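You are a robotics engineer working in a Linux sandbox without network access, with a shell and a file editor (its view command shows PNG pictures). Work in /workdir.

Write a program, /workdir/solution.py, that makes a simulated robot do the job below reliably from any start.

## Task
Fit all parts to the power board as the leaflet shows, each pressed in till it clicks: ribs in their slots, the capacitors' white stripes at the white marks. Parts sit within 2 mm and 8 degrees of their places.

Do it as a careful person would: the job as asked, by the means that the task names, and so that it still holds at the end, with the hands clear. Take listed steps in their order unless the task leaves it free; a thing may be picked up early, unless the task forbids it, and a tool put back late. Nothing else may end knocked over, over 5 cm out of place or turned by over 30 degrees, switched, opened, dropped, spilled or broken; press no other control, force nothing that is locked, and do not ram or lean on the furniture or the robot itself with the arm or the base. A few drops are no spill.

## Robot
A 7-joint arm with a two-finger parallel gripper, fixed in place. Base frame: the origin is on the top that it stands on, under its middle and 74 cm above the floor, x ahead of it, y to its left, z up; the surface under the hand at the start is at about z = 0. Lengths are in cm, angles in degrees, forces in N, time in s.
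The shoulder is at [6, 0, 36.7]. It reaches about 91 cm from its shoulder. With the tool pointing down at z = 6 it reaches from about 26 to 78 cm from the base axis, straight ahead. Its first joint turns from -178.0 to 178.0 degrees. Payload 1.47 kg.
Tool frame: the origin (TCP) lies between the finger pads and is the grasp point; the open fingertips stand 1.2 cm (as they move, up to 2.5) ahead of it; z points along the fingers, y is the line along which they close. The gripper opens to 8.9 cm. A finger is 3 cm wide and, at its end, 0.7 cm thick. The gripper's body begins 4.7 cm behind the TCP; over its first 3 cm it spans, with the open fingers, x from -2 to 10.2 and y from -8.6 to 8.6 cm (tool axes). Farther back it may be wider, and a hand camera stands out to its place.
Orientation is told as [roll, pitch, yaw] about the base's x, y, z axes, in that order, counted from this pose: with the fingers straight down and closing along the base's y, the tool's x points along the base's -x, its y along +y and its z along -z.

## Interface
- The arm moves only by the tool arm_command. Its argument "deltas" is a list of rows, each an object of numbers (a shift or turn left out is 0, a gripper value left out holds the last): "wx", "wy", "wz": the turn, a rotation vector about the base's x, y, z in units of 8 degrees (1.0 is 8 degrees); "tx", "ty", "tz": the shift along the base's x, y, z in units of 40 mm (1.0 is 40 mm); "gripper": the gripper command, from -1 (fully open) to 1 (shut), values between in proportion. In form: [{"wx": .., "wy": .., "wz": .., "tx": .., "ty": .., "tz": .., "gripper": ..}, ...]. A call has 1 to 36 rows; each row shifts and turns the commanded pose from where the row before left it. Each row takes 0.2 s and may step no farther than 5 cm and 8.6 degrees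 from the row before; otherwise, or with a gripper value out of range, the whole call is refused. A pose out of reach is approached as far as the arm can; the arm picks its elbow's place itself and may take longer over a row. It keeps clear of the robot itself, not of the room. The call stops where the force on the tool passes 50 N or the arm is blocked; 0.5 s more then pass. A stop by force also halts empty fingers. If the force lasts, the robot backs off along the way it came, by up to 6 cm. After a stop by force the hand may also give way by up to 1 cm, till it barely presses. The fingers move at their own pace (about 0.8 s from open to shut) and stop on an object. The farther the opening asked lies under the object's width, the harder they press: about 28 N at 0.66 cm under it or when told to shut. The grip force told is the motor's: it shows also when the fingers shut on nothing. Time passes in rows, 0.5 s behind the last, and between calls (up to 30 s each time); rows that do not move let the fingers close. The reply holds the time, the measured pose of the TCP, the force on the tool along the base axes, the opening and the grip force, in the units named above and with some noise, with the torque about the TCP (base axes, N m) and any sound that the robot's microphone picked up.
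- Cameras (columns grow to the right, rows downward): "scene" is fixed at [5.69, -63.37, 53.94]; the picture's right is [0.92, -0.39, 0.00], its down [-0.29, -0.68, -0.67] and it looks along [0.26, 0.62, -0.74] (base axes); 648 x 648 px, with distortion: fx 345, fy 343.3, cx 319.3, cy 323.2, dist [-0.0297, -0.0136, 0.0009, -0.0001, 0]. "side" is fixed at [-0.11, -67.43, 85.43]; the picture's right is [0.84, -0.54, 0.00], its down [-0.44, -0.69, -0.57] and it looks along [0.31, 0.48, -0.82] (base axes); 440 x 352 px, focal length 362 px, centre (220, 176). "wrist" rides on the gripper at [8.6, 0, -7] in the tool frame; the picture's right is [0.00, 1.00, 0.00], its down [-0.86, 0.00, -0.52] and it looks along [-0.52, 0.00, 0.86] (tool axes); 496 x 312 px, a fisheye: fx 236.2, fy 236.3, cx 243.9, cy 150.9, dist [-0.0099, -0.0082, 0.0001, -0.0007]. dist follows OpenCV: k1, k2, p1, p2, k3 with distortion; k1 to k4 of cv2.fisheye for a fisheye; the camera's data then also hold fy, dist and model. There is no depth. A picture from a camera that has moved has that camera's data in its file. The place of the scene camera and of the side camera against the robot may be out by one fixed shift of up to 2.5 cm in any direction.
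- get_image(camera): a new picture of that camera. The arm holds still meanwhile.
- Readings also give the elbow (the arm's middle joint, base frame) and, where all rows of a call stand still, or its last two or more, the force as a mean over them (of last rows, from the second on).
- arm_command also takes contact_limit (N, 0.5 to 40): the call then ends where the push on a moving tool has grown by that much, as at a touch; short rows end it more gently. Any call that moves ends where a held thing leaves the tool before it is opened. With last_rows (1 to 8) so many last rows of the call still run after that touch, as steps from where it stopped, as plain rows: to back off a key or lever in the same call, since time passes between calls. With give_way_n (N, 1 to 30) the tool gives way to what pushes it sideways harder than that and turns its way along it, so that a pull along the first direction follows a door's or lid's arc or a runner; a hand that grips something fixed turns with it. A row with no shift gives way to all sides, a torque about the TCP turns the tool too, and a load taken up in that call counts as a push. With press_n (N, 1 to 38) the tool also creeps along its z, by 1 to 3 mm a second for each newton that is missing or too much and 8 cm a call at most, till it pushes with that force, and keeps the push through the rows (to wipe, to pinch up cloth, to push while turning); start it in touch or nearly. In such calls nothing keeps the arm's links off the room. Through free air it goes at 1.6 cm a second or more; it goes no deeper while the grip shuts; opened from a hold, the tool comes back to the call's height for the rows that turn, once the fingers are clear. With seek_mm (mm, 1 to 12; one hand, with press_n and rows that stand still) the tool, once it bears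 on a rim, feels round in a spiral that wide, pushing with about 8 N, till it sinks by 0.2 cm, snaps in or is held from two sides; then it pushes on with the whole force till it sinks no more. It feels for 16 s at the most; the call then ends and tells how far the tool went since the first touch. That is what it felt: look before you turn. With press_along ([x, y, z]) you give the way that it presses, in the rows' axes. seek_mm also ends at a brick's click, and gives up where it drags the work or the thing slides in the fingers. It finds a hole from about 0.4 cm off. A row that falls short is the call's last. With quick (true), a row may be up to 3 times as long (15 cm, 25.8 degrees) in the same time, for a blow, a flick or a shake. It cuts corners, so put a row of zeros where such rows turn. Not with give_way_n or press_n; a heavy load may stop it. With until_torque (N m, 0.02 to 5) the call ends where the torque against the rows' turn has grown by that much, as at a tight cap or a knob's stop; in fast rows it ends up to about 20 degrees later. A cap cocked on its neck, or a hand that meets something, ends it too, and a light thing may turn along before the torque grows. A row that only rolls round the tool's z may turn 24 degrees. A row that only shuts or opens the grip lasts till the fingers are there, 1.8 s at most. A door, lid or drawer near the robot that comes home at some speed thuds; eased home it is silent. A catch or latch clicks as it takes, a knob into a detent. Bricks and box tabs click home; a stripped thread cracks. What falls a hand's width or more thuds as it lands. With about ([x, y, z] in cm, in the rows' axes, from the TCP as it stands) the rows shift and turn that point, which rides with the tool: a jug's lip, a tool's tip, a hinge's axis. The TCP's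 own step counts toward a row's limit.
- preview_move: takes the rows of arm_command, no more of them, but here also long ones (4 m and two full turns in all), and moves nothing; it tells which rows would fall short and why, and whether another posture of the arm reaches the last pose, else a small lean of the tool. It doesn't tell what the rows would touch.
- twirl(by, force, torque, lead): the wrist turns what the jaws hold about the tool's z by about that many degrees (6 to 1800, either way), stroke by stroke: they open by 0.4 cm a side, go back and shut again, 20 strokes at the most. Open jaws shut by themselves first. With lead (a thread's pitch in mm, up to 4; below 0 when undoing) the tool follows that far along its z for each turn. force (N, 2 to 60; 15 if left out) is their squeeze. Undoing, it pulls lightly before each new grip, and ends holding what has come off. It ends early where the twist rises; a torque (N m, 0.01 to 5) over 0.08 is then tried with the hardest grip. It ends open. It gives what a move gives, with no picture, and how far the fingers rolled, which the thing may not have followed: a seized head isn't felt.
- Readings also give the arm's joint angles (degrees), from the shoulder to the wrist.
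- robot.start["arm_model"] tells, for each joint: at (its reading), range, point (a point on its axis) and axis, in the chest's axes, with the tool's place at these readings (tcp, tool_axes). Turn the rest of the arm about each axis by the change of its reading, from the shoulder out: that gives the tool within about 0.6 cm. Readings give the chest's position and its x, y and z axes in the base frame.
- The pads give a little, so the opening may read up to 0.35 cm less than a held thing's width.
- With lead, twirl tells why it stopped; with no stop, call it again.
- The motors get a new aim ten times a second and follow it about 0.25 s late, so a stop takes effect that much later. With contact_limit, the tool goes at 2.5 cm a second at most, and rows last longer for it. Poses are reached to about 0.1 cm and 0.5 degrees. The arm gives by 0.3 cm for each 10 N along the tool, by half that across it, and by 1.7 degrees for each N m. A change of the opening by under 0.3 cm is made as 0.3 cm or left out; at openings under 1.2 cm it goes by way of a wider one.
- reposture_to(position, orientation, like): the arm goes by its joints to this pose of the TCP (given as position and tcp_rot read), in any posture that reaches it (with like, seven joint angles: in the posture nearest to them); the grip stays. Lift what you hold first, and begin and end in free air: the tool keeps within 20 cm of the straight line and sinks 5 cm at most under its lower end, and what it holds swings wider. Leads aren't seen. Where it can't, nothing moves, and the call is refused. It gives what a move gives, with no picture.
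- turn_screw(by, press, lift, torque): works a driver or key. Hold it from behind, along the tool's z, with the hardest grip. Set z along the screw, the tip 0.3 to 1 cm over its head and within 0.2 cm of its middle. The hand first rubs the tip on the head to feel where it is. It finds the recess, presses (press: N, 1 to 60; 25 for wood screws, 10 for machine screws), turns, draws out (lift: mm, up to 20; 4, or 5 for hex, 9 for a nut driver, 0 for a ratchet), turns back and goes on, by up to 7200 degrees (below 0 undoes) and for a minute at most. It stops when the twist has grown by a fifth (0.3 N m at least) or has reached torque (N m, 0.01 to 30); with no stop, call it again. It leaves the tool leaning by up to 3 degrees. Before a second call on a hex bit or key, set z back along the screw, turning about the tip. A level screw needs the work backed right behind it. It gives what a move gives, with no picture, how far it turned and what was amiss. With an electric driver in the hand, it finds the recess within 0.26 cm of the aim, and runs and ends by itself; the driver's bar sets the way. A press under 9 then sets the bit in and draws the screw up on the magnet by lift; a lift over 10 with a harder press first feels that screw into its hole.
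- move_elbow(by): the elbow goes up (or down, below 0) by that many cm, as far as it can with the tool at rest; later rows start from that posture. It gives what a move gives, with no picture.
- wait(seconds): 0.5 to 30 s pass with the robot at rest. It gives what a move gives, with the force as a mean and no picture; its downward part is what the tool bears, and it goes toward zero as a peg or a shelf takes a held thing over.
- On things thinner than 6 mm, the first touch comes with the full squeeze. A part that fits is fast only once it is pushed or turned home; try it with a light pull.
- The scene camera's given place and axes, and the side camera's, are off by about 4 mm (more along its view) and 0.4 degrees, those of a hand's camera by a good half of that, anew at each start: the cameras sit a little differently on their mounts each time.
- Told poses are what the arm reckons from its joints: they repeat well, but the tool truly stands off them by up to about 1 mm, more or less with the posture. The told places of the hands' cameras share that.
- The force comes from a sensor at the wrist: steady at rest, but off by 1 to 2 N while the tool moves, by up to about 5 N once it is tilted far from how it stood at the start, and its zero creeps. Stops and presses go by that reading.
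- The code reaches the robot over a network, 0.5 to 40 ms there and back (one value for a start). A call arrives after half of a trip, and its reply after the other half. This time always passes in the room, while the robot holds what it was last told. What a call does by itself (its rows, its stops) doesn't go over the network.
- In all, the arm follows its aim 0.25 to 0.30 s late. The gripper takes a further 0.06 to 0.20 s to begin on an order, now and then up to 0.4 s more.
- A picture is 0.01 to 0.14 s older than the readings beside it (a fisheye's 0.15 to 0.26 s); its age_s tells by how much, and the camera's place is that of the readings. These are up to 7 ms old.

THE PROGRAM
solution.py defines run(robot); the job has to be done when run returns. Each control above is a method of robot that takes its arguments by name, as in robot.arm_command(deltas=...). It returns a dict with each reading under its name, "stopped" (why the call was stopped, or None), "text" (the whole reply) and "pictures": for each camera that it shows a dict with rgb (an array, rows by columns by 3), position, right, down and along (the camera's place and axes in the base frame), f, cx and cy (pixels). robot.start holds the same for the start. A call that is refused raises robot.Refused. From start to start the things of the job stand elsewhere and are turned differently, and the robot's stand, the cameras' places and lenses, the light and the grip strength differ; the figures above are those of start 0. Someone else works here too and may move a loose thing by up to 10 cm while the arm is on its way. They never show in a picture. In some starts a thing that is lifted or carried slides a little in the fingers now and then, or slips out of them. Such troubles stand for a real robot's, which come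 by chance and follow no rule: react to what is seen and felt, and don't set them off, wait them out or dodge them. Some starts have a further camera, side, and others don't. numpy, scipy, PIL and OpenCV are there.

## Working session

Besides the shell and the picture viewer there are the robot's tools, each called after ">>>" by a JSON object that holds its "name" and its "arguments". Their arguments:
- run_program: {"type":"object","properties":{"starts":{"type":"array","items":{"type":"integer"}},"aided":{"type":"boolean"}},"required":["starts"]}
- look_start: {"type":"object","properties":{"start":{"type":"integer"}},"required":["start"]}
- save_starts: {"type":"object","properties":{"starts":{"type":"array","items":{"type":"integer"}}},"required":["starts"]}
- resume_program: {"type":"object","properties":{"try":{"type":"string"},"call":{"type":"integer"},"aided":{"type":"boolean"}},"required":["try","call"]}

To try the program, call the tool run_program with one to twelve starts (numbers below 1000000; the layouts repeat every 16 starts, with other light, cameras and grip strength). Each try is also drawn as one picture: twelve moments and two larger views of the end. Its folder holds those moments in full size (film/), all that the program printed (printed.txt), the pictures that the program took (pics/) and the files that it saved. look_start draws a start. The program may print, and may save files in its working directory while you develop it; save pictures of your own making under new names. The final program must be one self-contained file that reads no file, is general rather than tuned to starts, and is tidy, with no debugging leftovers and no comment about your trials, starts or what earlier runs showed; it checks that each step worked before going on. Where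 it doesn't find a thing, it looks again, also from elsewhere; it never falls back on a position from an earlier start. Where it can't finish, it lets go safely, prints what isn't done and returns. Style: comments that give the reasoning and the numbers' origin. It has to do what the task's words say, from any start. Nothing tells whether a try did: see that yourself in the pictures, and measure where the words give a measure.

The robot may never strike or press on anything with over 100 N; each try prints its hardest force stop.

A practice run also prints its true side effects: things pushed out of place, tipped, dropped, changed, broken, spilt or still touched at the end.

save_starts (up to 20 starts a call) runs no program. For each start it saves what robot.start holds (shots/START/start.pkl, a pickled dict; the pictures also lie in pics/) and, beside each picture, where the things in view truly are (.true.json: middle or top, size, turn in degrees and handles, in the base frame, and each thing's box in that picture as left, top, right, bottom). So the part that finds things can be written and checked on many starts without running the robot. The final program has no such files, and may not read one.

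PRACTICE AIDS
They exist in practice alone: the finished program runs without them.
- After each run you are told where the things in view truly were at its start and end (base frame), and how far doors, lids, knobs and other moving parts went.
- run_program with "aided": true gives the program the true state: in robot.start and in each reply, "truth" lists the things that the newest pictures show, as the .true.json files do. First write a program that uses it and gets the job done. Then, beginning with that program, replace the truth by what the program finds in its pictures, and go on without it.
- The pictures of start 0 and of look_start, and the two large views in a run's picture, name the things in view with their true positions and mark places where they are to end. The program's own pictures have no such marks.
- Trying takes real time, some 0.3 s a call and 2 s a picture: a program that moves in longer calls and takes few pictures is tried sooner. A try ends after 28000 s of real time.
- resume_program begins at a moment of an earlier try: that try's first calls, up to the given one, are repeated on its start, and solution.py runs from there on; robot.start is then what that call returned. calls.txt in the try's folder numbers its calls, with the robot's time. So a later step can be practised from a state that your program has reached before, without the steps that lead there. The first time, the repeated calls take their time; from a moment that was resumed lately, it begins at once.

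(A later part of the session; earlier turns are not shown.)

```bash
cd /workdir; cat dev/src/20_vision.py
```

```text
# --------------------------------------------------------------------------- vision

def blur(image, sigma):
    return cv2.GaussianBlur(image, (0, 0), sigma)


def slopes_of(image):
    return [cv2.Sobel(image, -1, *order, ksize=1, scale=0.5) for order in ((1, 0), (0, 1))]


def grow(mask, pixels):
    size = 2 * int(round(pixels)) + 1
    return cv2.dilate(mask.astype(np.uint8), cv2.getStructuringElement(cv2.MORPH_ELLIPSE, (size, size))) > 0


def fill(image, known, sigma):
    """The image carried on smoothly from its known pixels into the others."""
    known = known.astype(np.float32)
    total, weight = 1e-9 * TABLE.astype(np.float32), 1e-9
    for scale, share in ((1, 1), (3, 1e-2), (8, 1e-4)):
        total = total + share * blur(image * known[..., None], sigma * scale)
        weight = weight + share * blur(known, sigma * scale)[..., None]
    return total / weight


def hue_mask(image, hue):
    """The pixels that show a part's colour. The limits lie midway between its ratios of red
    and blue to green and those of the table (0.9, 1.12)."""
    r, g, b = np.moveaxis(image + 8, -1, 0)
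    r, b = r / g, b / g
    if hue == "blue":
        return (b > 1.45) & (r < 1.0)
    if hue == "green":
        return (r < 0.7) & (b < 0.8)
    if hue == "copper":
        return (r > 1.2) & (b < 0.9)
    if hue == "yellow":
        return (r > 0.9) & (r <= 1.2) & (b < 0.7)
    if hue == "red":
        return (r > 1.35) & (b >= 0.9)
    return (r > 0.87) & (r < 1.15) & (b > 0.9) & (b < 1.25) & (g < np.where(b < 1.08 * r, 110, 62))


class View:
    """A picture with its camera. mount corrects the told place of the hand's camera."""

    def __init__(self, picture, mount=np.eye(4), gain=1.0):
        axes = np.array([picture["right"], picture["down"], picture["along"]], float).T
        self.told = pose(picture["position"], Rotation.from_matrix(axes).as_matrix())
        self.T = self.told @ mount
        self.rgb = picture["rgb"]
        self.gain = gain
        self.focal = np.array([picture["f"], picture.get("fy", picture["f"])])
        self.centre = np.array([picture["cx"], picture["cy"]])
        self.fisheye = picture.get("model") == "fisheye"
        self.k = np.array(picture.get("dist", np.zeros(5)), float)
        self.hand = []      # the hand's solids, in the base frame

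    @property
    def image(self):
        return self.rgb * np.float32(self.gain)

    def stretch(self, square):
        """The lens's radial distortion (its tangential terms stay under half a pixel)."""
        terms = self.k[:4] if self.fisheye else self.k[[0, 1, 4]]
        return np.polyval(np.r_[terms[::-1], 1], square)

    def project(self, points):
        p = (np.asarray(points) - self.T[:3, 3]) @ self.T[:3, :3]
        side = np.maximum(np.hypot(p[..., 0], p[..., 1]), 1e-9)
        angle = np.arctan2(side, p[..., 2])
        radius = np.minimum(angle, 1.5) if self.fisheye else np.tan(np.minimum(angle, 1.0))
        return p[..., :2] * (radius * self.stretch(radius ** 2) / side)[..., None] * self.focal + self.centre

    def rays(self, u, v):
        """Unit rays through pixels, in the base frame."""
        x, y = (u - self.centre[0]) / self.focal[0], (v - self.centre[1]) / self.focal[1]
        seen = radius = np.maximum(np.hypot(x, y), 1e-9)
        for _ in range(3):
            radius = seen / self.stretch(radius ** 2)
        angle = radius if self.fisheye else np.arctan(radius)
        side = np.sin(angle) / seen
        return np.stack([x * side, y * side, np.cos(angle)], -1) @ self.T[:3, :3].T

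    def inside(self, uv, border=2):
        """Whether pixels lie in the picture; the fisheye's goes black 1 radian off its axis."""
        height, width = self.rgb.shape[:2]
        ok = np.all((uv >= border) & (uv <= np.array([width, height]) - 1 - border), -1)
        off_axis = np.linalg.norm((uv - self.centre) / self.focal, axis=-1)
        return ok & (off_axis < (0.97 if self.fisheye else 1.3))

    def open_sight(self):
        """The pixels that show the room, well clear of the hand."""
        whole = Patch(self)
        return whole.valid & ~grow(np.isfinite(whole.depth_of(self.hand)), 8)

    def sample(self, image, points, outside=np.nan):
        """An image's values where points appear in it."""
        uv = self.project(points)
        u, v = np.moveaxis(np.clip(uv + 0.5, 0, np.subtract(image.shape[::-1], 1)).astype(int), -1, 0)
        return np.where(self.inside(uv), image[v, u], outside)


class Patch:
    """A window of a view round some points, in cells of `step` pixels with `fine` rays a side."""

    def __init__(self, view, points=None, margin=0, step=1, fine=1):
        self.view, self.step, self.fine = view, step, fine
        size = np.array(view.rgb.shape[1::-1])
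        uv = np.array([0 * size, size]) if points is None else view.project(points.reshape(-1, 3))
        self.low = np.clip(uv.min(0) - margin, 0, size - 4 * step).astype(int)
        cells = np.maximum((np.minimum(uv.max(0) + margin, size) - self.low) // step, 4).astype(int)
        (u0, v0), (u1, v1) = self.low, self.low + cells * step
        self.size = tuple(cells)
        self.image = self.shrink(view.rgb[v0:v1, u0:u1] * np.float32(view.gain))
        self.origin = view.T[:3, 3]
        grid = self.grid(1)
        self.valid = view.inside(np.stack(grid, -1))
        self.centre_rays = view.rays(*grid)
        rays = view.rays(*self.grid(fine)) if fine > 1 else self.centre_rays
        self.rays = np.ascontiguousarray(np.moveaxis(rays, -1, 0), np.float32)

    def grid(self, fine):
        return np.meshgrid(*[low - 0.5 + (np.arange(n * fine) + 0.5) * self.step / fine
                             for low, n in zip(self.low, self.size)])

    def shrink(self, image):
        return cv2.resize(image, self.size, interpolation=cv2.INTER_AREA)

    def render(self, model, T):
        """The depth of the model along each ray, and the number of the face met (-1: none)."""
        back = inverse(T)
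        origin = carry(back, self.origin)
        rays = np.tensordot(back[:3, :3].astype(np.float32), self.rays, 1)
        uv = (self.view.project(carry(T, model.corners)) - self.low + 0.5) * self.fine / self.step
        low, high = uv.min(1), uv.max(1)
        bulge = 1 + 0.1 * (high - low).max(1, keepdims=True)    # the lens bends long edges
        windows = np.maximum(np.hstack([low - bulge, high + bulge]), 0).astype(int)
        depth = np.full(rays.shape[1:], np.inf, np.float32)
        faces = np.full(rays.shape[1:], -1)
        for n, (solid, (u0, v0, u1, v1)) in enumerate(zip(model.solids, windows)):
            so_far = depth[v0:v1, u0:u1]
            if so_far.size:
                t, face = solid.hit(origin, rays[:, v0:v1, u0:u1])
                nearer = t < so_far
                np.copyto(so_far, t, where=nearer)
                np.copyto(faces[v0:v1, u0:u1], model.faces[n][face], where=nearer)
        if model is CAPACITOR:
            side = faces == 0
            upward = T[2, :2] @ (origin[:2, None] + rays[:2, side] * depth[side]) / model.half[0]
            faces[side] = len(model.colours) - 1 - np.clip(upward * BANDS, 0, BANDS - 1).astype(int)
        return depth, faces

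    def nearest(self, depth):
        """The least depth in each cell."""
        if self.fine == 1:
            return depth
        return cv2.erode(depth, np.ones((self.fine, self.fine), np.uint8), anchor=(0, 0))[::self.fine, ::self.fine]

    def depth_of(self, solids):
        if not solids:
            return np.full(self.valid.shape, np.inf, np.float32)
        return self.nearest(self.render(Model(solids), np.eye(4))[0])


class Match(Patch):
    """A patch made ready for laying a model over it near the pose T.

    others: solids that may hide it. slack: how far (cm) it may be from T.
    """

    def __init__(self, view, model, T, others=(), step=1, fine=1, slack=0.3):
        self.range = np.linalg.norm(T[:3, 3] - view.T[:3, 3])
        self.cell = step * self.range / view.focal[0]       # cm to a cell, at the thing
        super().__init__(view, carry(T, model.corners), step * (4 + slack / self.cell), step, fine)
        self.model = model
        hand = self.depth_of(view.hand)         # the fingers may also be behind what they hold
        self.front = cv2.erode(np.minimum(self.depth_of(list(others)), hand), np.ones((3, 3), np.uint8))
        self.valid &= ~grow(hand < self.range - 4, 2 / step)
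        # What lies behind the thing is guessed from round it, but never from its own colour.
        covered = np.isfinite(self.nearest(self.render(model, T)[0]))
        if isinstance(model, Kind):
            covered |= hue_mask(self.image, model.hue) & np.isinf(self.front)
        covered = grow(covered, max(1, 2 / step))
        self.behind = np.where(covered[..., None], fill(self.image, ~covered & self.valid, 1.5), self.image)
        # How many cells a ray's turn moves its picture, to the right and downward.
        r = self.centre_rays
        down, right = np.gradient(r, axis=0), np.gradient(r, axis=1)
        self.per_turn = [n / np.sum(n * d, -1, keepdims=True)
                         for n, d in ((np.cross(down, r), right), (np.cross(right, r), down))]

    def paint(self, faces):
        """The picture that the model would give, each face as bright as it is seen to be."""
        nominal = self.model.colours
        colours = np.vstack([0.75 * nominal, np.zeros((1, 3), np.float32)])
        on = faces >= 0
        which = faces[on]
        rows, columns = np.nonzero(on)
        rows, columns = rows // self.fine, columns // self.fine
        seen = self.visible[rows, columns].astype(np.float32)
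        count = np.bincount(which, seen, len(nominal))[:, None] + 0.5 * self.fine ** 2
        rest = self.behind * (1 - self.shrink(on.astype(np.float32)))[..., None]
        softness = 0.8 / self.step      # the lens's own blur is about 0.8 pixels
        for _ in range(2):
            left = (self.image - blur(self.shrink(colours[faces]) + rest, softness))[rows, columns]
            change = np.stack([np.bincount(which, left[:, c] * seen, len(nominal)) for c in range(3)], 1)
            wanted = colours[:-1] + change / count
            # Shade and sheen change a face's brightness and pale it, but leave its hue.
            lit = nominal * np.clip(np.sum(wanted * nominal, 1) / np.sum(nominal ** 2, 1), 0.25, 1.5)[:, None]
            play = 3 + 0.16 * lit.mean(1, keepdims=True)
            colours[:-1] = np.clip(wanted, lit - play, lit + 1.3 * play)
        return blur(self.shrink(colours[faces]) + rest, softness)

    def compare(self, T, soften=0.0, edges_only=False):
        """Gauss-Newton terms (H, g) for nudging T, and the areas of misfit that Fit tells of."""
        depth, faces = self.render(self.model, T)
        depth = self.nearest(depth)
        reach = 2 * int(2.5 + 2 * soften) + 1
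        depth = np.where(np.isfinite(depth), depth, cv2.erode(depth, np.ones((reach, reach), np.uint8)))
        self.visible = self.valid & (self.front > np.minimum(depth, 1e3) - 0.15) | self.valid & np.isinf(depth)
        painted = self.paint(faces)
        error = (self.image - painted) * self.visible[..., None]
        hidden = self.valid & ~self.visible
        bare = self.misfit(self.image - self.behind)
        left = np.where(hidden, bare, self.misfit(error))
        own = self.visible & np.isfinite(depth)         # the model's cells and a rim round them
        a, b = (np.array(slopes_of(blur(image, 0.6)))[:, own].ravel() for image in (painted, self.image))
        areas = np.array([left.sum(), left[own].sum(), bare[own].sum(), a @ b, a @ a, b @ b]) * self.cell ** 2
        if soften:
            error, painted = blur(error, soften), blur(painted, soften)
        if edges_only:
            error = error - blur(error, 3 + 2 * soften)
        slopes = slopes_of(painted)
        use = own & (np.sum(slopes[0] ** 2 + slopes[1] ** 2, -1) > 4)
        error, far = error[use], depth[use][:, None]
        arm = self.origin + self.centre_rays[use] * far - T[:3, 3]
        flows = [np.hstack([d[use], np.cross(arm, d[use])]) / far for d in self.per_turn]
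        weight = 1 - self.misfit(error)
        J = -sum(s[use][:, :, None] * f[:, None, :] for s, f in zip(slopes, flows)).reshape(-1, 6)
        # Neighbouring cells err alike, so each counts as if its noise were 60 levels.
        weighted = J.T * np.repeat(weight, error.shape[1]) / 60.0 ** 2
        return weighted @ J, weighted @ error.ravel(), areas

    def details(self, T, rim):
        """The fine detail of the model and of the picture, and the cells rim cm inside the model's outline."""
        self.compare(T)
        faces = self.render(self.model, T)[1]
        inner = self.visible & ~grow(self.shrink(np.float32(faces < 0)) > 0.5, rim / self.cell)
        shades = self.model.colours * np.resize(np.float32([0.6, 0.6, 1]), len(self.model.colours))[:, None]
        images = [np.log(image + 20) for image in (blur(self.shrink(shades[faces]), 0.8), self.image)]
        return *[image - blur(image, 0.7 / self.cell) for image in images], inner

    def slid_into_place(self, T, within):
        """T shifted along the table, by up to so many cm, to where the details agree best.
        Rows of rims offer many false fits, which small steps never get out of."""
        model, picture, inner = self.details(T, 0.3)
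        n = int(within / self.cell) + 1
        picture = np.pad(picture * self.visible[..., None], [(n, n), (n, n), (0, 0)])
        best = cv2.minMaxLoc(cv2.matchTemplate(picture, model * inner[..., None], cv2.TM_CCORR))[3]
        middle = np.array([axis[inner].mean() for axis in self.grid(1)]) if inner.any() else self.low
        rays = np.array([self.view.rays(*uv) for uv in (middle, middle + (np.array(best) - n) * self.step)])
        before, after = rays / rays[:, 2:] * (T[2, 3] + 2 - self.origin[2])
        return shifted(T, after - before)

    @staticmethod
    def misfit(error):
        """0 to 1 for each cell: half at an error of 30 levels."""
        square = np.mean(error ** 2, -1)
        return square / (square + 30.0 ** 2)


class Outline(Match):
    """A match by the part's colour and by black alone. Shade and sheen can't mislead it,
    so it finds its way from further off."""

    def __init__(self, view, model, T, others, *sizes):
        super().__init__(view, model, T, others, *sizes)
        (u0, v0), (u1, v1) = self.low, self.low + np.multiply(self.size, self.step)
        self.image = self.shrink(self.marks(blur(view.image[v0:v1, u0:u1], 0.6)))
        known = Model(list(others))
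        faces = self.render(known, np.eye(4))[1]
        explained = self.shrink(self.marks(known.colours)[faces] * (faces >= 0)[..., None])
        self.behind = self.image * (cv2.dilate(explained, np.ones((3, 3), np.uint8)) > 0)

    def marks(self, image):
        own, black = hue_mask(image, self.model.hue), hue_mask(image, "black")
        return np.float32(np.stack([70 * own, 30 * black], -1))

    def paint(self, faces):
        on = np.float32(faces >= 0)
        marks = self.shrink(self.marks(self.model.colours)[faces] * on[..., None])
        return blur(marks + self.behind * (1 - self.shrink(on))[..., None], 0.5)


class Fit:
    """A pose with its information matrix. left: the area (square cm) that stays unexplained.
    share: the misfit where the model lies, against that of the bare background there (shown).
    edges: how well the model's edges and the picture's agree, as a correlation."""

    def __init__(self, T, H, areas):
        self.T, self.H, self.left, self.shown = T, H, areas[0], areas[2]
        self.share = (areas[1] + 0.1) / (areas[2] + 0.1)
        self.edges = areas[3] / np.sqrt(areas[4] * areas[5] + 1)


def belief(sigmas, axes=np.eye(3)):
    """The information matrix of standard errors (3 in cm, 3 in degrees) along given axes."""
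    both = np.kron(np.eye(2), axes)
    return both @ np.diag(1 / np.r_[sigmas[:3], np.radians(sigmas[3:])] ** 2) @ both.T


def align(matches, T, softens, prior=None, edges_only=False):
    """Nudge T till the model lies over the pictures; prior is (pose, information).

    Edges that don't match yet make the steps fall short, so steps that keep going the
    same way are lengthened.
    """
    boost, last = 1, None
    for soften in softens:
        terms = [m.compare(T, soften, edges_only) for m in matches]
        seen, g, areas = (sum(t) for t in zip(*terms))
        H = belief([1, 1, 1, 30, 30, 30])
        if prior is not None:
            H, g = H + prior[1], g + prior[1] @ offset(prior[0], T)
        step = np.linalg.solve(H + seen, g)
        if last is not None:
            onward = (step @ seen @ last) / (last @ seen @ last + 1e-9)
            boost = min(2 * boost, 8) if onward > 0.6 else max(boost / 2, 1) if onward > 0 else 1
        last, step = step, np.linalg.solve(H + seen / boost, g)
        T = nudged(T, step / max(1, np.linalg.norm(step[:3]) / 0.8, np.linalg.norm(step[3:]) / 0.35))
    return Fit(T, seen, areas)
```

```bash
cd /workdir; cat dev/src/30_arm.py
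```

```text
# ------------------------------------------------------------------------------ arm

WIDEST = 8.88
CAMERA = pose((8.6, 0, -7), np.array([[0, 1, 0], [-0.8568, 0, -0.5156], [-0.5156, 0, 0.8568]]).T)


def tip_reach(opening):
    """How far the fingertips stand ahead of the TCP: they swing on links (from pictures)."""
    return np.interp(opening, (0, 1.3, 2.2, 3.1, 4.4, 6.7, WIDEST), (2.43, 2.53, 2.53, 2.48, 2.37, 1.96, 1.23))


def finger_solids(inner, outer):
    """The space that the fingers sweep between two openings, in the tool frame."""
    tip = max(tip_reach(inner), tip_reach(outer))
    return [box(1.5, (s * inner / 2, s * (outer / 2 + thick)), (tip - back, tip - front), BLACK)
            for s in (-1, 1) for thick, front, back in ((0.68, 0, 1.7), (1.3, 1.7, 4.2))]


def bulk_solids(opening):
    """The four links and the body's front; then body, wrist and camera (from the scene camera)."""
    links = [box(1.6, (s * opening / 2, s * (opening / 2 + out)), z, BLACK)
             for s in (-1, 1) for out, z in ((2.6, (-3.4, -1.5)), (4.2, (-7.5, -3.4)))]
    return [*links, box(2.5, 5.5, (-8, -4.7), WHITE), box(3.7, 5.2, (-18, -8), WHITE), box(3.7, 3.7, (-26, -18), WHITE),
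            box((-5.4, -2.5), 1.7, (-12.5, -8), BLACK), box((3.7, 8), 1, (-13, -8.5), BLACK),
            box(1.6, 1.6, (-2.6, 0.3), BLACK).placed(CAMERA)]


def skin(solids, spacing):
    """Points all over the outside of the solids' boxes."""
    points = []
    for s in solids:
        grid = np.array(list(itertools.product(*[np.linspace(-1, 1, int(2 * h / spacing) + 2) for h in s.half])))
        grid = grid[np.abs(grid).max(1) > 0.999]
        if s.bore is not None:
            grid[:, :2] /= np.maximum(np.hypot(grid[:, :1], grid[:, 1:2]), 1)
        points.append(carry(s.T, grid * s.half))
    return np.vstack(points)


def carry_all(poses, points):
    """Points (n x 3) under each of many poses (m x 4 x 4)."""
    return points @ np.swapaxes(poses[:, :3, :3], 1, 2) + poses[:, None, :3, 3]


@functools.lru_cache(maxsize=None)
def hand_points(inner, outer):
    return skin(finger_solids(inner, outer), 0.6), skin(bulk_solids(outer), 2.0)


class Room:
    """A map of the height of everything. What is clear of it can also go straight up."""

    CELL, SPAN = 0.15, 105

    def __init__(self, solids):
        size = int(2 * self.SPAN / self.CELL)
        self.maps = {0: np.zeros((size, size), np.float32)}
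        for solid in solids:
            i, j = self.cells(carry(solid.T, CORNERS * solid.half))
            window = np.s_[i.min():i.max() + 1, j.min():j.max() + 1]
            x, y = (np.mgrid[window] + 0.5) * self.CELL - self.SPAN
            drop, _ = solid.hit((x, y, 200.0), np.float32(-Z).reshape(3, 1, 1))
            np.maximum(self.maps[0][window], 200 - drop, out=self.maps[0][window])

    def cells(self, points):
        return [np.clip(((points[..., k] + self.SPAN) / self.CELL).astype(int), 0, len(self.maps[0]) - 1)
                for k in (0, 1)]

    def height(self, points, within=0.0):
        """The greatest height within that distance of each point."""
        n = int(round(within / self.CELL))
        if n not in self.maps:
            self.maps[n] = cv2.dilate(self.maps[0], np.ones((2 * n + 1, 2 * n + 1), np.uint8))
        return self.maps[n][tuple(self.cells(points))]

    def clear(self, poses, points, beside, below):
        placed = carry_all(poses, points)
        return np.all(placed[..., 2] >= self.height(placed, beside) + below, 1)

    def takes_hand(self, tools, inner, outer, margin):
        """Which tool poses keep the fingers a margin off everything, and the rest further."""
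        fingers, bulk = hand_points(round(inner, 1), round(outer, 1))
        ok = self.clear(tools, fingers, margin, max(0.17, 0.7 * margin))
        ok[ok] = self.clear(tools[ok], bulk, 0.45 + margin, 0.35 + margin)
        return ok

    def takes_arm(self, joints):
        """joints: the places of the seven joints, for many postures. A link's radius is 5.5."""
        share = np.linspace(0, 1, 6)[:, None, None, None]
        ends = joints[:, [3, 4, 6]]
        along = ends[:, :2] * share + ends[:, 1:] * (1 - share)
        return np.all(along[..., 2] >= self.height(along, 5.5) + 6.5, (0, 2))


def turns(axis, degrees):
    return Rotation.from_rotvec(np.radians(degrees)[..., None] * axis).as_matrix()


class Chain:
    """The arm's kinematics. Stretched upright, its joints turn about z, y, z, y, z, y, z."""

    def __init__(self, start):
        model, chest = start["arm_model"], pose(start["chest position"], np.array(start["chest axes"]).T)
        self.zero = np.array(model["at"])
        self.points = carry(chest, model["point"])
        self.axes = unit(np.array(model["axis"]) @ chest[:3, :3].T)
        self.tool = chest @ pose(model["tcp"], Rotation.from_matrix(np.array(model["tool_axes"]).T).as_matrix())
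        tools, joints = self.forward(np.zeros((1, 7)))
        self.upright, (self.shoulder, elbow, wrist) = tools[0], joints[0, [1, 3, 4]]
        self.upper, self.fore, self.hand = elbow - self.shoulder, wrist - elbow, tools[0, :3, 3] - wrist
        # Ten degrees inside the ranges; further where the arm would be straight or fold on itself.
        self.low, self.high = np.array(model["range"]).T + [[10], [-10]]
        self.low[3], self.high[3], self.low[4], self.high[4] = 32, 153, -140, 140

    def forward(self, postures):
        """The tool's pose and the joints' places for each posture."""
        T, joints = np.tile(np.eye(4), (len(postures), 1, 1)), []
        for point, axis, angle in zip(self.points, self.axes, (postures - self.zero).T):
            joints.append(carry_all(T, point[None])[:, 0])
            T[:, :3, :3] = T[:, :3, :3] @ turns(axis, angle)
            T[:, :3, 3] = joints[-1] - T[:, :3, :3] @ point
        return T @ self.tool, np.stack(joints, 1)

    def postures(self, tool, step=4.0):
        """All postures that reach a pose, for the last joint taken in steps.

        That joint fixes the wrist's place, whose distance fixes the elbow's bend; the
        forearm must then be square to the sixth axis, which leaves two solutions.
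        """
        q7 = np.tile(np.arange(self.low[6], self.high[6], step), 2)
        R6 = tool[:3, :3] @ self.upright[:3, :3].T @ turns(Z, -q7)
        span = tool[:3, 3] - R6 @ self.hand - self.shoulder
        a, b = np.linalg.norm(self.upper), np.linalg.norm(self.fore)
        bend = (np.sum(span ** 2, 1) - a * a - b * b) / (2 * a * b)
        q4 = np.degrees(np.arccos(np.clip(bend, -1, 1))) + heading(self.upper[::-2]) - heading(self.fore[::-2])
        local = turns(Y, -q4) @ self.upper + self.fore
        span6 = np.einsum("nji,nj->ni", R6, span)
        ratio = local[:, 2] / np.hypot(span6[:, 0], span6[:, 2])
        branch = np.repeat([1, -1], len(q7) // 2)
        q6 = np.degrees(branch * np.arccos(np.clip(ratio, -1, 1)) - np.arctan2(span6[:, 0], span6[:, 2]))
        R5 = R6 @ turns(Y, -q6)
        span5 = np.einsum("nji,nj->ni", R5, span)
        q5 = heading(local.T) - heading(span5.T)
        R3 = R5 @ turns(Z, -q5) @ turns(Y, -q4)
        q1, q3 = np.degrees(np.arctan2(R3[:, 1, 2], R3[:, 0, 2])), np.degrees(np.arctan2(R3[:, 2, 1], -R3[:, 2, 0]))
        q2, mirrored = lean(R3[:, :, 2]), np.abs(q3) > 90
        q = np.stack([q1 + 180 * mirrored, np.where(mirrored, -q2, q2), q3 + 180 * mirrored, q4, q5, q6, q7], 1)
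        q = (q + 180) % 360 - 180
        return q[(np.abs(bend) < 1) & (np.abs(ratio) < 1) & np.all((q >= self.low) & (q <= self.high), 1)]

    def best(self, tool, room, near=None, step=4.0):
        """The easiest posture for a pose and its cost, or (None, inf)."""
        q = self.postures(tool, step)
        if len(q):
            q = q[room.takes_arm(self.forward(q)[1])]
        if not len(q):
            return None, np.inf
        cost = np.sum((q[:, [2, 4]] / [90, 90]) ** 2, 1)
        cost += np.sum(((q[:, [3, 5, 6]] - [95, 45, 0]) / [60, 100, 165]) ** 4, 1)
        # Keep the elbow from behind the base, and leave it some bend in hand to lift the tool.
        cost += np.maximum(-25 - q[:, 1], 0) / 15 + np.maximum(np.abs(q[:, 3] - 93) - 53, 0) / 7
        if near is not None:
            cost += np.abs(q - near).max(1) / 100
        return q[cost.argmin()], cost.min()


def line(A, B, pace=4.5, swing=8.0):
    """Poses from after A to B, a row apart."""
    distance, angle = apart(B, A)
    n = max(1, int(np.ceil(max(distance / pace, angle / swing))))
    return np.array([nudged(A, offset(B, A) * k / n) for k in range(1, n + 1)])


class Arm:
    """Moves the hand. aim: the commanded pose. load: points of what it holds (tool frame).
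    clicks: how many the microphone has heard. zero: what the force sensor reads in free air."""

    def __init__(self, robot):
        self.robot, self.chain = robot, Chain(robot.start)
        self.opening, self.load, self.clicks, self.dice = WIDEST, None, 0, np.random.default_rng(0)
        self.note(robot.start)
        self.aim, self.zero = self.tool, self.force

    def note(self, reply):
        turned = Rotation.from_euler("xyz", reply["tcp_rot"], degrees=True).as_matrix()
        self.tool, self.joints = pose(reply["position"], turned @ DOWN), np.array(reply["joint angles"])
        self.width, self.grip = reply["gripper_width"], reply["grip_force"]
        self.force = np.array(reply.get("mean force", reply["contact_force"]))
        self.clicks += any(row.startswith("heard") and ("snap" in row or "click" in row)
                           for row in reply["text"].splitlines())
        self.stopped = reply["stopped"]

    def follow(self, poses, rest=0, **options):
        """Go through poses a row each, then rest for some rows; tells why it was stopped."""
        grip = float(np.clip(1 - 2 * self.opening / WIDEST, -1, 1))
        steps = [offset(B, A) / np.repeat([4, np.radians(8)], 3) for A, B in zip([self.aim, *poses], poses)]
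        rows = [dict(zip(("tx", "ty", "tz", "wx", "wy", "wz"), map(float, step)), gripper=grip) for step in steps]
        rows += [{"gripper": grip}] * rest
        for first in range(0, len(rows), 36):
            self.note(self.robot.arm_command(deltas=rows[first:first + 36], **options))
            if self.stopped:
                break
        self.aim = self.tool if self.stopped or "press_n" in options else [self.aim, *poses][-1]
        return self.stopped

    def glide(self, target, pace=4.5, **options):
        return self.follow(line(self.aim, target, pace), **options)

    def settle(self, target):
        """Correct what is off by more than the arm's own steps allow (0.12 cm, 0.5 degrees)."""
        for _ in range(3):
            error = offset(self.tool, target)
            off = np.abs(error) > np.repeat([0.085, np.radians(0.45)], 3)
            if not off.any():
                break
            self.aim = nudged(target, np.where(off, error, offset(self.aim, target)))
            self.must(self.glide(target, rest=1))

    def set_opening(self, opening):
        self.opening = min(opening, WIDEST)
        self.follow([], rest=1)

    def press(self, force, **options):
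        """Push down gently, giving way sideways so that a part can follow its socket."""
        force = float(np.clip(self.zero[2] + force, 1, 38))
        return self.follow([], rest=6, press_n=force, press_along=[0, 0, -1], give_way_n=1, **options)

    def bear_down(self, force, lowest):
        """Push straight down till a click, or up to a force, or till the tool is as low as that.

        The arm gives by 1 cm for 13 N and creeps outward by half as much, which would tip a
        part over. So it goes in steps that allow for this, each making good the last one's
        drift and yielding by 1 cm for 30 N from the side.
        """
        start, clicks = self.tool, self.clicks
        down = -Z - 0.5 * unit((start[:3, 3] - self.chain.shoulder) * [1, 1, 0])
        for _ in range(20):
            felt = self.force - self.zero
            if self.clicks > clicks or felt[2] > force or self.tool[2, 3] < lowest:
                break
            step = offset(start, self.tool) * [0.7, 0.7, 0, 0.7, 0.7, 0.7]
            step[:3] += felt * [0.7, 0.7, 0] / 30 + down * np.clip((force - felt[2]) / 25, 0.15, 0.4)
            if self.follow([nudged(self.aim, step)], rest=2):
                break
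        self.glide(self.tool, pace=1.0, rest=1)

    @staticmethod
    def must(stopped):
        if stopped:
            raise Trouble(stopped)

    def free(self, tools, room, margin):
        widths = (self.width, self.width) if self.load is not None else sorted((self.width, self.opening))
        ok = room.takes_hand(tools, *widths, margin)
        return ok.all() and (self.load is None or room.clear(tools, self.load, margin, margin).all())

    def climb(self, tool, posture, room):
        """The way up from a pose: (clearance of hand and load, pose, posture) every 2 cm.
        Where the arm would fold or stretch too far it also leads outward or inward."""
        points = np.vstack([*hand_points(2.0, 2.0)] + ([] if self.load is None else [self.load]))
        way = [(carry(tool, points)[:, 2].min(), tool, posture)]
        while way[-1][0] < 30:
            clearance, tool, posture = way[-1]
            easier = unit((tool[:3, 3] - self.chain.shoulder) * [1, 1, 0]) * np.sign(posture[3] - 90)
            for aside in (0, 1, 2.5, 4):
                higher = shifted(tool, 2 * Z + aside * easier)
                reached = self.nearest(higher, posture, 35)
                if reached is not None and (not aside or self.free(line(tool, higher, 1.0), room, 0.15)):
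                    way.append((clearance + 2, higher, reached))
                    break
            else:
                break
        return way

    def travel(self, target, room, lifts=2):
        """Go to a pose: up, across as low as is safe (what slips out falls less far), down."""
        goal, _ = self.chain.best(target, room, self.joints, step=1.0)
        if goal is None:
            raise Trouble("out of reach")
        ways = self.climb(self.aim, self.joints, room), self.climb(target, goal, room)
        for height in (1.5, 3.5, 6.5, 9.5, 14, 20, 30):
            up, down = (way[:1 + sum(step[0] < height for step in way)] for way in ways)
            (_, start, first), (_, end, last) = up[-1], down[-1]
            lift, sink = [step[1] for step in up[1:]], [step[1] for step in down[-2::-1]]
            straight = self.nearest(end, first, 45)
            if straight is not None and np.abs(straight - last).max() < 25:
                if self.free(line(start, end, 1.0, 2.0), room, 1.0):
                    # The arm follows late, so it waits a row at each corner.
                    return self.must(self.follow(lift + lift[-1:] + [*line(start, end), end] + sink, rest=1))
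            route = self.route(first, last, room, tries=0 if height < 6 else 30 if height < 30 else 150)
            if route:
                if lift or self.load is None and abs(self.width - self.opening) > 0.3:
                    self.must(self.follow(lift, rest=1))
                for posture in route:
                    self.swing(posture)
                return self.must(self.follow([*line(self.aim, end)] + sink, rest=1))
        if not lifts or ways[0][-1][0] >= 30:
            raise Trouble("no free way")
        # Near the ends of its joints the robot may still find a way up that climb doesn't.
        self.glide(shifted(self.tool, 4 * Z), pace=1.0, rest=1)
        self.aim = self.tool
        return self.travel(target, room, lifts - 1)

    def nearest(self, tool, posture, within):
        """The posture that rows would lead to from a given one, if one is within so many degrees."""
        q = self.chain.postures(tool, step=1.0)
        change = np.linalg.norm(q - posture, axis=1)
        return q[change.argmin()] if len(q) and change.min() < within else None

    def sweep(self, first, last):
        return self.chain.forward(np.linspace(first, last, int(np.abs(last - first).max() / 2) + 2))

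    def passes(self, first, last, room):
        tools, joints = self.sweep(first, last)
        return room.takes_arm(joints).all() and self.free(tools, room, 1.2)

    def route(self, first, last, room, tries):
        """Postures to pass on a free way. Where the tool would dip or swing wide on the direct
        one, some are tried at random beside it, the nearest first."""
        if self.passes(first, last, room):
            return [last]
        if not (self.passes(first, first, room) and self.passes(last, last, room)):
            return None
        for spread in np.linspace(5, 25, 150)[:tries]:
            shares = np.sort(self.dice.uniform(0.1, 0.9, (1 + (spread > 12), 1)), 0)
            aside = spread * self.dice.normal(size=7) * [0.5, 1, 0.5, 1, 0.5, 1, 0.3]
            stops = [first, *np.clip(first + shares * (last - first) + aside, self.chain.low, self.chain.high), last]
            if all(self.passes(a, b, room) for a, b in zip(stops, stops[1:])):
                return stops[1:]
        return None

    def swing(self, posture, depth=0):
        """Go by the joints; in halves where the robot would find the tool's way too curved."""
        tools, _ = self.sweep(self.joints, posture)
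        places = tools[:, :3, 3]
        astray = np.linalg.norm(places - np.linspace(places[0], places[-1], len(places)), axis=1).max()
        if depth >= 3 or astray < 15 and places[:, 2].min() > min(places[0, 2], places[-1, 2]) - 3:
            angles = Rotation.from_matrix(tools[-1, :3, :3] @ DOWN).as_euler("xyz", degrees=True)
            try:
                self.note(self.robot.reposture_to(position=places[-1].tolist(), orientation=angles.tolist(),
                                                  like=posture.tolist()))
                self.aim = self.tool if self.stopped else tools[-1]
                return self.must(self.stopped)
            except self.robot.Refused as refusal:
                if depth >= 3:
                    raise Trouble(str(refusal)) from refusal
        self.swing((self.joints + posture) / 2, depth + 1)
        return self.swing(posture, depth + 1)
```

```bash
cd /workdir; cat dev/src/35_eye.py dev/src/40_find.py dev/src/45_parts.py
```

```text
def looking(target, distance, yaw, slant, above=0.0):
    """The tool pose whose camera sees a point from a distance, along a line that runs towards
    yaw and is slant off the vertical, `above` degrees over the picture's middle."""
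    sight = turn(Z, yaw) @ turn(Y, -slant) @ -Z
    R = turn(Z, yaw) @ turn(Y, 31 - slant - above) @ DOWN       # the camera leans in by 31 degrees
    return pose(np.asarray(target) - distance * sight - R @ CAMERA[:3, 3], R)


class Eye:
    """The hand's camera, with what has been found out about its colours and its mount."""

    def __init__(self, arm):
        self.arm, self.gain, self.mount = arm, 1.0, np.eye(4)

    def snap(self):
        view = View(self.arm.robot.get_image(camera="wrist")["pictures"]["wrist"], self.mount, self.gain)
        width = self.arm.width
        view.hand = moved(finger_solids(width, width) + bulk_solids(width)[:5], self.arm.tool)
        return view

    def overlook(self, place, room, furthest=56):
        """A picture of a place from 43 cm up, where the hand passes over the leaflets."""
        foot = self.arm.chain.shoulder * [1, 1, 0]
        out = (place - foot) * [1, 1, 0]
        tools, costs = [], []
        for radius, twist in itertools.product(np.linspace(38, furthest, 4), range(-90, 91, 30)):
            camera = foot + radius * unit(out) + 43 * Z
            tool = looking(place, np.linalg.norm(place - camera), heading(-out) + twist, 0, 2)
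            tilt = np.cross(-Z, unit(place - camera))
            tools.append(shifted(nudged(pose(), np.r_[0, 0, 0, tilt]) @ shifted(tool, -place), place))
            costs.append(abs(radius - np.linalg.norm(out)) / 12 + abs(twist) / 150)
        return self.look_from(np.array(tools), np.array(costs), room)

    def look_at(self, target, room, earlier=(), distances=(17, 22, 28), sides=(), within=0):
        """A close picture of a point, from as new a side as the room and the arm allow;
        if sides are given, from within so many degrees of one of these directions."""
        options = np.array([(distance, yaw, slant, above) for distance in distances for yaw in range(0, 360, 20)
                            for slant, above in ((8, 8), (22, 8), (38, 8), (38, -8), (52, -8))])
        tools = np.array([looking(target, *option) for option in options])
        sights = (tools @ CAMERA)[:, :3, 3] - target
        costs = (options[:, 0] - distances[0]) / 6 + np.abs(options[:, 2] - 38) / 30 + (options[:, 3] < 0) / 3
        for view in earlier:
            costs += 6 * np.maximum(1 - between(sights, view.T[:3, 3] - target) / 65, 0)
        if len(sides):
            costs += np.maximum(np.min([between(sights, side) for side in sides], 0) - within, 0) / 3
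        on_sight = target + sights[:, None] * np.linspace(0.25, 1, 10)[:, None]
        unhidden = np.all(on_sight[..., 2] > room.height(on_sight, 0.9), 1)
        return self.look_from(tools[unhidden], costs[unhidden], room)

    def look_from(self, tools, costs, room):
        """A picture from one of these poses: the cheapest, counting the arm's effort."""
        ranked = []
        for n in sorted(np.flatnonzero(room.takes_hand(tools, WIDEST, WIDEST, 1.3)), key=lambda n: costs[n]):
            if len(ranked) >= 12 and costs[n] > min(ranked)[0] - 0.3:
                break
            effort = self.arm.chain.best(tools[n], room, self.arm.joints, step=8.0)[1]
            if np.isfinite(effort):
                ranked.append((costs[n] + effort / 2, n))
        self.arm.opening = WIDEST
        for _, n in sorted(ranked)[:6]:
            try:
                self.arm.travel(tools[n], room)
                return self.snap()
            except Trouble as trouble:
                print("No view from there:", trouble)
        raise Trouble("can't get a view")

    def calibrate(self, views, board, others):
        """Find the camera's mount: the one with which all views agree on the board's pose."""
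        for within in (1.3, 0.8, 0.4, 0):
            priors = belief([10, 10, 0.03, 0.1, 0.1, 100]), belief([0.3, 0.3, 0.3, 0.4, 0.4, 0.4])
            H = np.kron(np.diag([1, 0]), priors[0]) + np.kron(np.diag([0, 1]), priors[1])
            g = np.r_[priors[0] @ offset(levelled(board), board), priors[1] @ offset(np.eye(4), self.mount)]
            for view in views:
                view.T = view.told @ self.mount
                match = Match(view, BOARD, board, others, slack=0.5 + within)
                start = match.slid_into_place(board, within) if within else board
                fit = align([match], start, np.linspace(1, 0, 6), edges_only=True)
                # The arm's own reckoning adds an error to each view.
                weight = np.linalg.inv(np.linalg.inv(fit.H + np.eye(6)) + np.linalg.inv(RECKONING))
                # A camera that sits further one way sees the board further the other way.
                R, lever = view.T[:3, :3], np.cross(board[:3, 3] - view.T[:3, 3], np.eye(3))
                J = np.hstack([np.eye(6), -np.block([[R, lever @ R], [0 * R, R]])])
                H, g = H + J.T @ weight @ J, g + J.T @ weight @ offset(fit.T, board)
            change = np.linalg.solve(H, g)
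            board, self.mount = nudged(board, change[:6]), nudged(self.mount, change[6:])
        return board


RECKONING = belief([0.04, 0.04, 0.04, 0.08, 0.08, 0.08])


# ------------------------------------------------------------------ finding fixtures

PLAN_CELL, PLAN_SPAN = 0.5, 100
PLAN = np.stack(np.meshgrid(*[np.arange(-PLAN_SPAN, PLAN_SPAN, PLAN_CELL)] * 2, [0.0], indexing="ij"), -1)[:, :, 0]


def plan_view(views, height):
    """The plane at a height as the views show it from above, and where any shows it."""
    points = PLAN + height * Z
    total, weights = 0, 1e-30
    for view in views:
        uv = view.project(points).astype(np.float32)
        seen = view.sample(view.open_sight(), points, False)
        away = view.T[:3, 3] - points
        weight = seen * (unit(away)[..., 2] * view.focal[0] / np.linalg.norm(away, axis=-1)) ** 8
        total = total + weight[..., None] * cv2.remap(blur(view.image, 0.8), uv, None, cv2.INTER_LINEAR)
        weights = weights + weight
    seen = weights > 1e-6
    plan = (total / weights[..., None]).astype(np.float32)
    plan[~seen] = plan[seen].mean(0)
    return plan, seen


def table_gain(views, board):
    """The factors that bring the table's colour, the commonest round the board, to TABLE."""
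    plan, seen = plan_view(views, 0)
    x, y, _ = np.moveaxis(carry(inverse(board), PLAN), -1, 0)
    colours = plan[seen & (np.abs(x) < 40) & (y > -25) & (y < 10) & ((np.abs(x) > 15) | (y < -10))]
    colour = np.median(colours, 0)
    for within in (0.2, 0.1, 0.06):
        ratio = np.log((colours + 1) / colour)
        alike = (np.ptp(ratio, axis=1) < within) & (np.abs(ratio.mean(1)) < 0.4)     # in light or shade
        colour = np.median(colours[alike], 0) if alike.any() else colour
    return views[0].gain * TABLE / colour


def top_view(model, radius):
    """A model's colours from above, on the table, and where it or a rim round it lies."""
    n = int(radius / PLAN_CELL)
    x, y = np.mgrid[-3 * n - 1:3 * n + 2, -3 * n - 1:3 * n + 2] * PLAN_CELL / 3
    drop, colours = np.full(x.shape, np.inf), np.tile(np.float32(TABLE), x.shape + (1,))
    for solid in model.solids:
        t, _ = solid.hit((x, y, 100.0), np.float32(-Z).reshape(3, 1, 1))
        colours[t < drop], drop = solid.colour, np.minimum(t, drop)
    return cv2.resize(colours, (2 * n + 1,) * 2, interpolation=cv2.INTER_AREA), grow(np.isfinite(drop)[1::3, 1::3], 3)


def best_places(model, plan, allowed, count):
    """The poses at which the model's top view is most like the plan view, with their likeness."""
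    colours, region = top_view(model, 19)
    n, (i, j) = len(region) // 2, np.nonzero(allowed)
    window = np.s_[max(i.min() - n, 0):i.max() + n, max(j.min() - n, 0):j.max() + n]
    pattern, image = shade_and_hue(colours), shade_and_hue(plan[window])
    image = np.clip(image, pattern.min((0, 1)), pattern.max((0, 1)))    # or bright parts would rule
    pattern, found = (pattern - pattern[region].mean(0)) * region[..., None], []
    for yaw in range(0, 360, 4):
        spin = cv2.getRotationMatrix2D((n, n), yaw, 1)
        turned, mask = (cv2.warpAffine(np.float32(a), spin, region.shape) for a in (pattern, region))
        cross = sum(cv2.filter2D(image[..., c], -1, turned[..., c]) for c in range(3))
        spread = cv2.filter2D(np.sum(image ** 2, -1), -1, mask)
        spread -= np.sum(cv2.filter2D(image, -1, mask) ** 2, -1) / mask.sum()
        # A faint likeness counts for less: the picture should vary about as much as the pattern.
        likeness = 2 * cross / (spread + np.sum(turned ** 2)) * allowed[window]
        at = np.unravel_index(likeness.argmax(), likeness.shape)
        found.append((likeness[at], pose(PLAN[window][at], yaw=yaw)))
    places = []
    for likeness, T in sorted(found, key=lambda f: -f[0]):
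        if all(apart(T, other)[0] > 6 or apart(T, other)[1] > 40 for _, other in places):
            places.append((likeness, T))
    return places[:count]


def shade_and_hue(image):
    """Fine detail of brightness, and colour: what glare and shade change least."""
    r, g, b = np.moveaxis(np.log(image + 20), -1, 0)
    return np.dstack([g - 0.8 * blur(g, 4), 2 * (g - r), 2 * (b - g)])


FLAT = belief([100, 100, 0.02, 0.05, 0.05, 1000])       # what stands on the table


def fit_fixture(fixture, views, T, others=(), rounds=8):
    """Align a fixture; gives its fit and how well the details agree (a correlation)."""
    matches = [Match(view, fixture, T, others, step=1 + (apart(view.T, T)[0] < 28), slack=1) for view in views]
    fit = align(matches, T, np.linspace(1, 0, rounds), (T, FLAT), edges_only=True)
    details = [m.details(fit.T, 2.3 if fixture is BOARD else 0.6) for m in matches]
    a, b = np.hstack([[model[inner].ravel(), picture[inner].ravel()] for model, picture, inner in details])
    return fit, a @ b / np.sqrt((a @ a + 1) * (b @ b + 1))


def find_fixture(fixture, views, allowed, others=()):
    """Where the views show a fixture best: its pose, likeness and agreement."""
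    plan, seen = plan_view(views, fixture.sockets[0].floor[2, 3] + 0.4)
    found = [(None, 0, 0)]
    for likeness, T in best_places(fixture, plan, allowed & seen, 3) if np.any(allowed & seen) else ():
        nearest = sorted((v for v in views if v.inside(v.project(T[:3, 3]))), key=lambda v: apart(v.T, T)[0])
        for way in (T, T @ pose(yaw=180)):
            fit, agreement = fit_fixture(fixture, nearest[:2] or views, way, others)
            found.append((levelled(fit.T), likeness, agreement))
    return max(found, key=lambda f: f[1] + f[2])


# A leaflet is an A3 card that leans back by 27 degrees on a fold. Its origin is the middle
# of its lower edge, with y to the back.
LEAFLET_FACE = pose(rotation=turn(X, 63.2))
LEAFLET = [box(21, (0, 29.7), (-0.3, 0), WHITE).placed(LEAFLET_FACE), box(21, (13, 19.3), (0, 26.5), WHITE)]


def find_leaflets(views, board):
    """The leaflets behind the board: white margins, with the table before and beside them."""
    along, up = np.linspace(-20, 20, 11), (1.5, 4, 6.5)
    inner = [(x, 0.9, 0) for x in along] + [(x, y, 0) for x in (-20.2, 20.2) for y in up]
    outer = [(x, -0.9, 0) for x in along] + [(x, y, 0) for x in (-21.9, 21.9) for y in up]
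    points = carry(LEAFLET_FACE, inner + outer)
    whites = []
    for view in views:
        r, g, b = np.moveaxis(view.image, -1, 0)
        white = blur(np.clip((r - 155) / 25, 0, 1) * (r > 0.92 * b) * (r < 1.3 * b), 1.0)
        whites.append(np.where(view.open_sight(), white, np.nan))

    def scores(places):
        poses = np.tile(board, (len(places), 1, 1))
        poses[:, :3, 3] = carry(board, places * [1, 1, 0])
        poses[:, :3, :3] = board[:3, :3] @ turns(Z, places[:, 2])
        placed, total, count = carry_all(poses, points), 0, 0.5
        for view, white in zip(views, whites):
            contrast = np.subtract(*np.split(view.sample(white, placed), 2, axis=1))
            total, count = total + np.nan_to_num(contrast), count + np.isfinite(contrast)
        return poses, np.mean(total / count, 1)

    def grid(*ranges):
        return np.stack(np.meshgrid(*ranges), -1).reshape(-1, 3)

    places = grid(np.arange(-14, 85, 2.0), np.arange(6, 28, 1.0), np.arange(-24, 25, 4.0))
    rough, found = scores(places)[1], []
    for _ in range(2):
        poses, fine = scores(places[rough.argmax()] + grid(*np.outer((4, 1.2, 4), np.linspace(-1, 1, 11))))
        found.append((poses[fine.argmax()], fine.max()))
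        rough[np.abs(places[:, 0] - places[rough.argmax(), 0]) < 42] = -1
    return found


# --------------------------------------------------------------------- finding parts

class Blob:
    """Something of a part's colour that hasn't been made out."""

    def __init__(self, hue, place, strength):
        self.hue, self.place, self.strength = hue, place, strength
        self.solid = tube(*place[:2], (0, max(place[2] + 2, 3)), 2.4, GREY)
        self.real = strength > (0.2 if hue == "black" else 0.08)        # shadows pass for a weak black


class Part:
    """A part. sure: what it is and which way round are beyond doubt. studied: it's known well
    enough to be taken. doubted: how often a last look hasn't borne that out. socket: the
    one that it has been pressed into."""

    def __init__(self, kind, T, sure):
        self.kind, self.T, self.sure = kind, T, sure
        self.studied, self.doubted, self.socket = False, 0, None


def sightings(views, known, unreadable, centre, radius):
    """Blobs, strongest first: where the views agree on a colour that no known solid explains.

    unreadable(hue) gives the solids before which that colour means nothing.
    """
    cell, model = 0.4 if radius < 20 else 0.6, Model(known)
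    span = np.arange(-radius, radius, cell)
    points = centre * [1, 1, 0] + np.stack(np.meshgrid(span, span, np.arange(0.4, 6.8, cell), indexing="ij"), -1)
    votes, counts = np.zeros((2, len(HUES)) + points.shape[:3], np.float32)
    for view in views:
        whole, image = Patch(view), blur(view.image, 0.7)
        depth, faces = whole.render(model, np.eye(4))
        pixel = view.sample(np.arange(depth.size).reshape(depth.shape), points, 0)
        seen = view.open_sight().ravel()[pixel] & (np.linalg.norm(points - whole.origin, axis=-1) < depth.ravel()[pixel])
        per_cm = view.focal[0] / max(whole.origin[2], 12)
        for n, hue in enumerate(HUES):
            explained = hue_mask(model.colours, hue)[faces] & (faces >= 0) | np.isfinite(whole.depth_of(unreadable(hue)))
            explained = grow(explained, 1 + 0.25 * per_cm)
            coloured = hue_mask(image, hue) & ~explained
            coloured = ~grow(~grow(coloured, 0.5 * per_cm), 0.5 * per_cm)       # over ribs, lids and sheen
            telling = seen & ~explained.ravel()[pixel]
            votes[n] += telling & coloured.ravel()[pixel]
            counts[n] += telling
    blobs = []
    for hue, share in zip(HUES, votes / (counts + 0.4)):
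        filled = ndimage.gaussian_filter(share ** 3, 0.7 / cell, mode="constant")
        peaks = (filled == ndimage.maximum_filter(filled, int(3 / cell))) & (filled > 0.04)
        blobs += [Blob(hue, place, strength) for place, strength in zip(points[peaks], filled[peaks])]
    return sorted(blobs, key=lambda blob: -blob.strength)


def watching(views, model, T, others, cell, slack=0.3, way=Match):
    """Matches for the views that show the pose T, in cells of about that size (cm)."""
    views = [view for view in views if view.inside(view.project(T[:3, 3]), 8)]
    steps = [max(1, round(cell * view.focal[0] / apart(view.T, T)[0])) for view in views]
    return [way(view, model, T, others, step, 1 + (step > 1 or cell < 0.06), slack) for view, step in zip(views, steps)]


def alike(kind, A, B):
    """Whether two poses come to the same. A lying capacitor may roll as it likes, and
    which end of a terminal block is its top is settled by screws_seen."""
    if kind is CAPACITOR and lean(A[:3, 2]) > 45:
        return A[:3, 2] @ B[:3, 2] > 0.85
    same = [pose()] + [pose(yaw=180)] * kind.twofold + [END_OVER_END] * (kind in (SHORT, LONG))
    return min(apart(A, B @ other)[1] for other in same) < 30


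END_OVER_END = pose(rotation=turn(Y, 180))


def screws_seen(views, kind, T, others):
    """Above 0 where T has a terminal block's screws at the right end, below 0 if at the other.

    The least green fifth of an end is 0.2 as green as the rest with screws, 0.85 without.
    """
    strip = np.stack(np.meshgrid(np.linspace(-1, 1, 15) * (kind.half[0] - 0.25), np.linspace(-0.3, 0.3, 5), 1.5), -1)
    evidence = 0
    for view in views:
        facing = unit(view.T[:3, 3] - T[:3, 3]) @ T[:3, 2]
        points = carry(T, strip.reshape(-1, 3) * np.sign(facing))
        front = view.sample(Patch(view).depth_of(others + view.hand), points, 0)
        if abs(facing) > 0.35 and np.all(front > np.linalg.norm(points - view.T[:3, 3], axis=1) - 0.3):
            r, g, b = np.moveaxis(blur(view.image, 0.5), -1, 0)
            least, most = np.percentile(view.sample((2 * g - r - b) / (r + g + b + 20), points), (20, 85))
            if most > 0.25:
                evidence += np.sign(facing) * (abs(facing) - 0.25) * (0.58 - max(least, 0) / most)
    return evidence


RESTING = [turn(Z, yaw) @ face for yaw in range(0, 360, 30)
           for face in (turn(X, 0), turn(X, 90), turn(X, -90), turn(X, 180), turn(Y, 90), turn(Y, -90))]
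FITS = 0.48     # a part in its true pose has a share of 0.1 to 0.45, in a false one mostly over 0.55


def improve(guesses, matches, softens):
    """Align each guess (kind, pose); gives the distinct results as (kind, fit), best first."""
    fits, distinct = [], []
    for kind, T in guesses:
        for match in matches:
            match.model = kind
        fits.append((kind, align(matches, T, softens)))
    for kind, fit in sorted(fits, key=lambda f: f[1].left):
        if not any(kind is other and alike(kind, fit.T, kept.T) for other, kept in distinct):
            distinct.append((kind, fit))
    return distinct


def leading(fits, count):
    return [(kind, fit.T) for kind, fit in fits[:count]]


def rough_guesses(views, kinds, place, others, way):
    """The likeliest kinds and poses near a place, from every way that they could rest."""
    anything = Kind("part", (2.7, 2.7, 2.3), kinds[0].hue, [tube(0, 0, (-2.3, 2.3), 2.7, GREY)], (0, 0, 0))
    matches = watching(views, anything, pose(place), others, 0.25, 0.5, way)
    guesses = [(kind, pose((*place[:2], max(place[2], np.abs(R[2]) @ kind.half)), R)) for kind in kinds for R in RESTING]
    fits = improve(guesses, matches, (2, 1, 0.5))
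    return leading(improve(leading(fits, 14), matches, np.repeat((1, 0.5, 0), 3)), 3)


def recognise(views, kinds, guesses, others):
    """The first guess has the outline right, but the part may be any way round within it.
    Gives the part that explains the views best and its share, or 1 if it can't be real."""
    kind, T = guesses[0]
    spins = [turn(Z, yaw) @ turn(X, flip) for yaw in range(0, 360, 20) for flip in (0, 180)]
    guesses = guesses + [(other, T @ pose(rotation=R)) for other in kinds if np.abs(other.half - kind.half).max() < 0.6
                         for R in (spins if other is CAPACITOR else QUARTER_TURNS)
                         if abs(np.abs(R[2]) @ other.half - kind.half[2]) < 0.7]
    matches = [m for way in (Match, Outline) for m in watching(views, kind, T, others, 0.14, 0.6, way)]
    fits = improve(leading(improve(guesses, matches, (0.5, 0)), 4), matches, (0.5, 0, 0, 0, 0))
    kind, T = leading(fits, 1)[0]
    sure = len(fits) == 1 or fits[1][1].left > fits[0][1].left + 0.4
    if kind in (SHORT, LONG):
        screws = screws_seen(views, kind, T, others)
        T, sure = T if screws > 0 else T @ END_OVER_END, sure and abs(screws) > 0.07
    fit = align(watching(views, kind, T, others, 0.07), T, (0.5, 0, 0, 0))
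    # A deep shadow or another black thing can pass for a relay, but never fits as sharply.
    real = -0.5 < fit.T[2, 3] < 8.5 and (fit.edges > 0.72 and fit.share < 0.38 if kind is RELAY else fit.edges > 0.3)
    return Part(kind, fit.T, sure and fit.share < FITS and fit.shown > 4), fit.share if real else 1


def steadied(kind, T, floor):
    """The pose made exactly level, if it's within a fit's error of resting flat on the floor
    (a lying choke or card never does), else None."""
    k = np.abs(T[2, :3]).argmax()
    up, height = T[:3, k] * np.sign(T[2, k]), kind.half[k]
    if kind is CAPACITOR and k < 2:
        up = unit(Z - T[2, 2] * T[:3, 2])
    if lean(up) > 5 or abs(T[2, 3] - floor - height) > 0.3 or k < 2 and kind in (CHOKE, CONTROL, DRIVER):
        return None
    return nudged(T, np.r_[0, 0, floor + height - T[2, 3], np.cross(up, Z)])


UNTURNED = belief([0.5, 0.5, 0.5, 0.05, 0.05, 0.05])
CLOSING_IN = (2, 1, 1, 0.5, 0, 0, 0)


def weighed(view, believed, seen, spread):
    """The shift from a believed place, whose covariance is spread, that one picture warrants;
    and how far the two lie apart across the line of sight. Along that line a picture tells next
    to nothing: a part that looks 3 % small seems 0.4 cm further off."""
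    sight, shift = unit(believed - view.T[:3, 3]), seen - believed
    noise = 0.08 ** 2 * np.eye(3) + 0.8 ** 2 * np.outer(sight, sight)
    return spread @ np.linalg.solve(spread + noise, shift), np.linalg.norm(np.cross(sight, shift))
```

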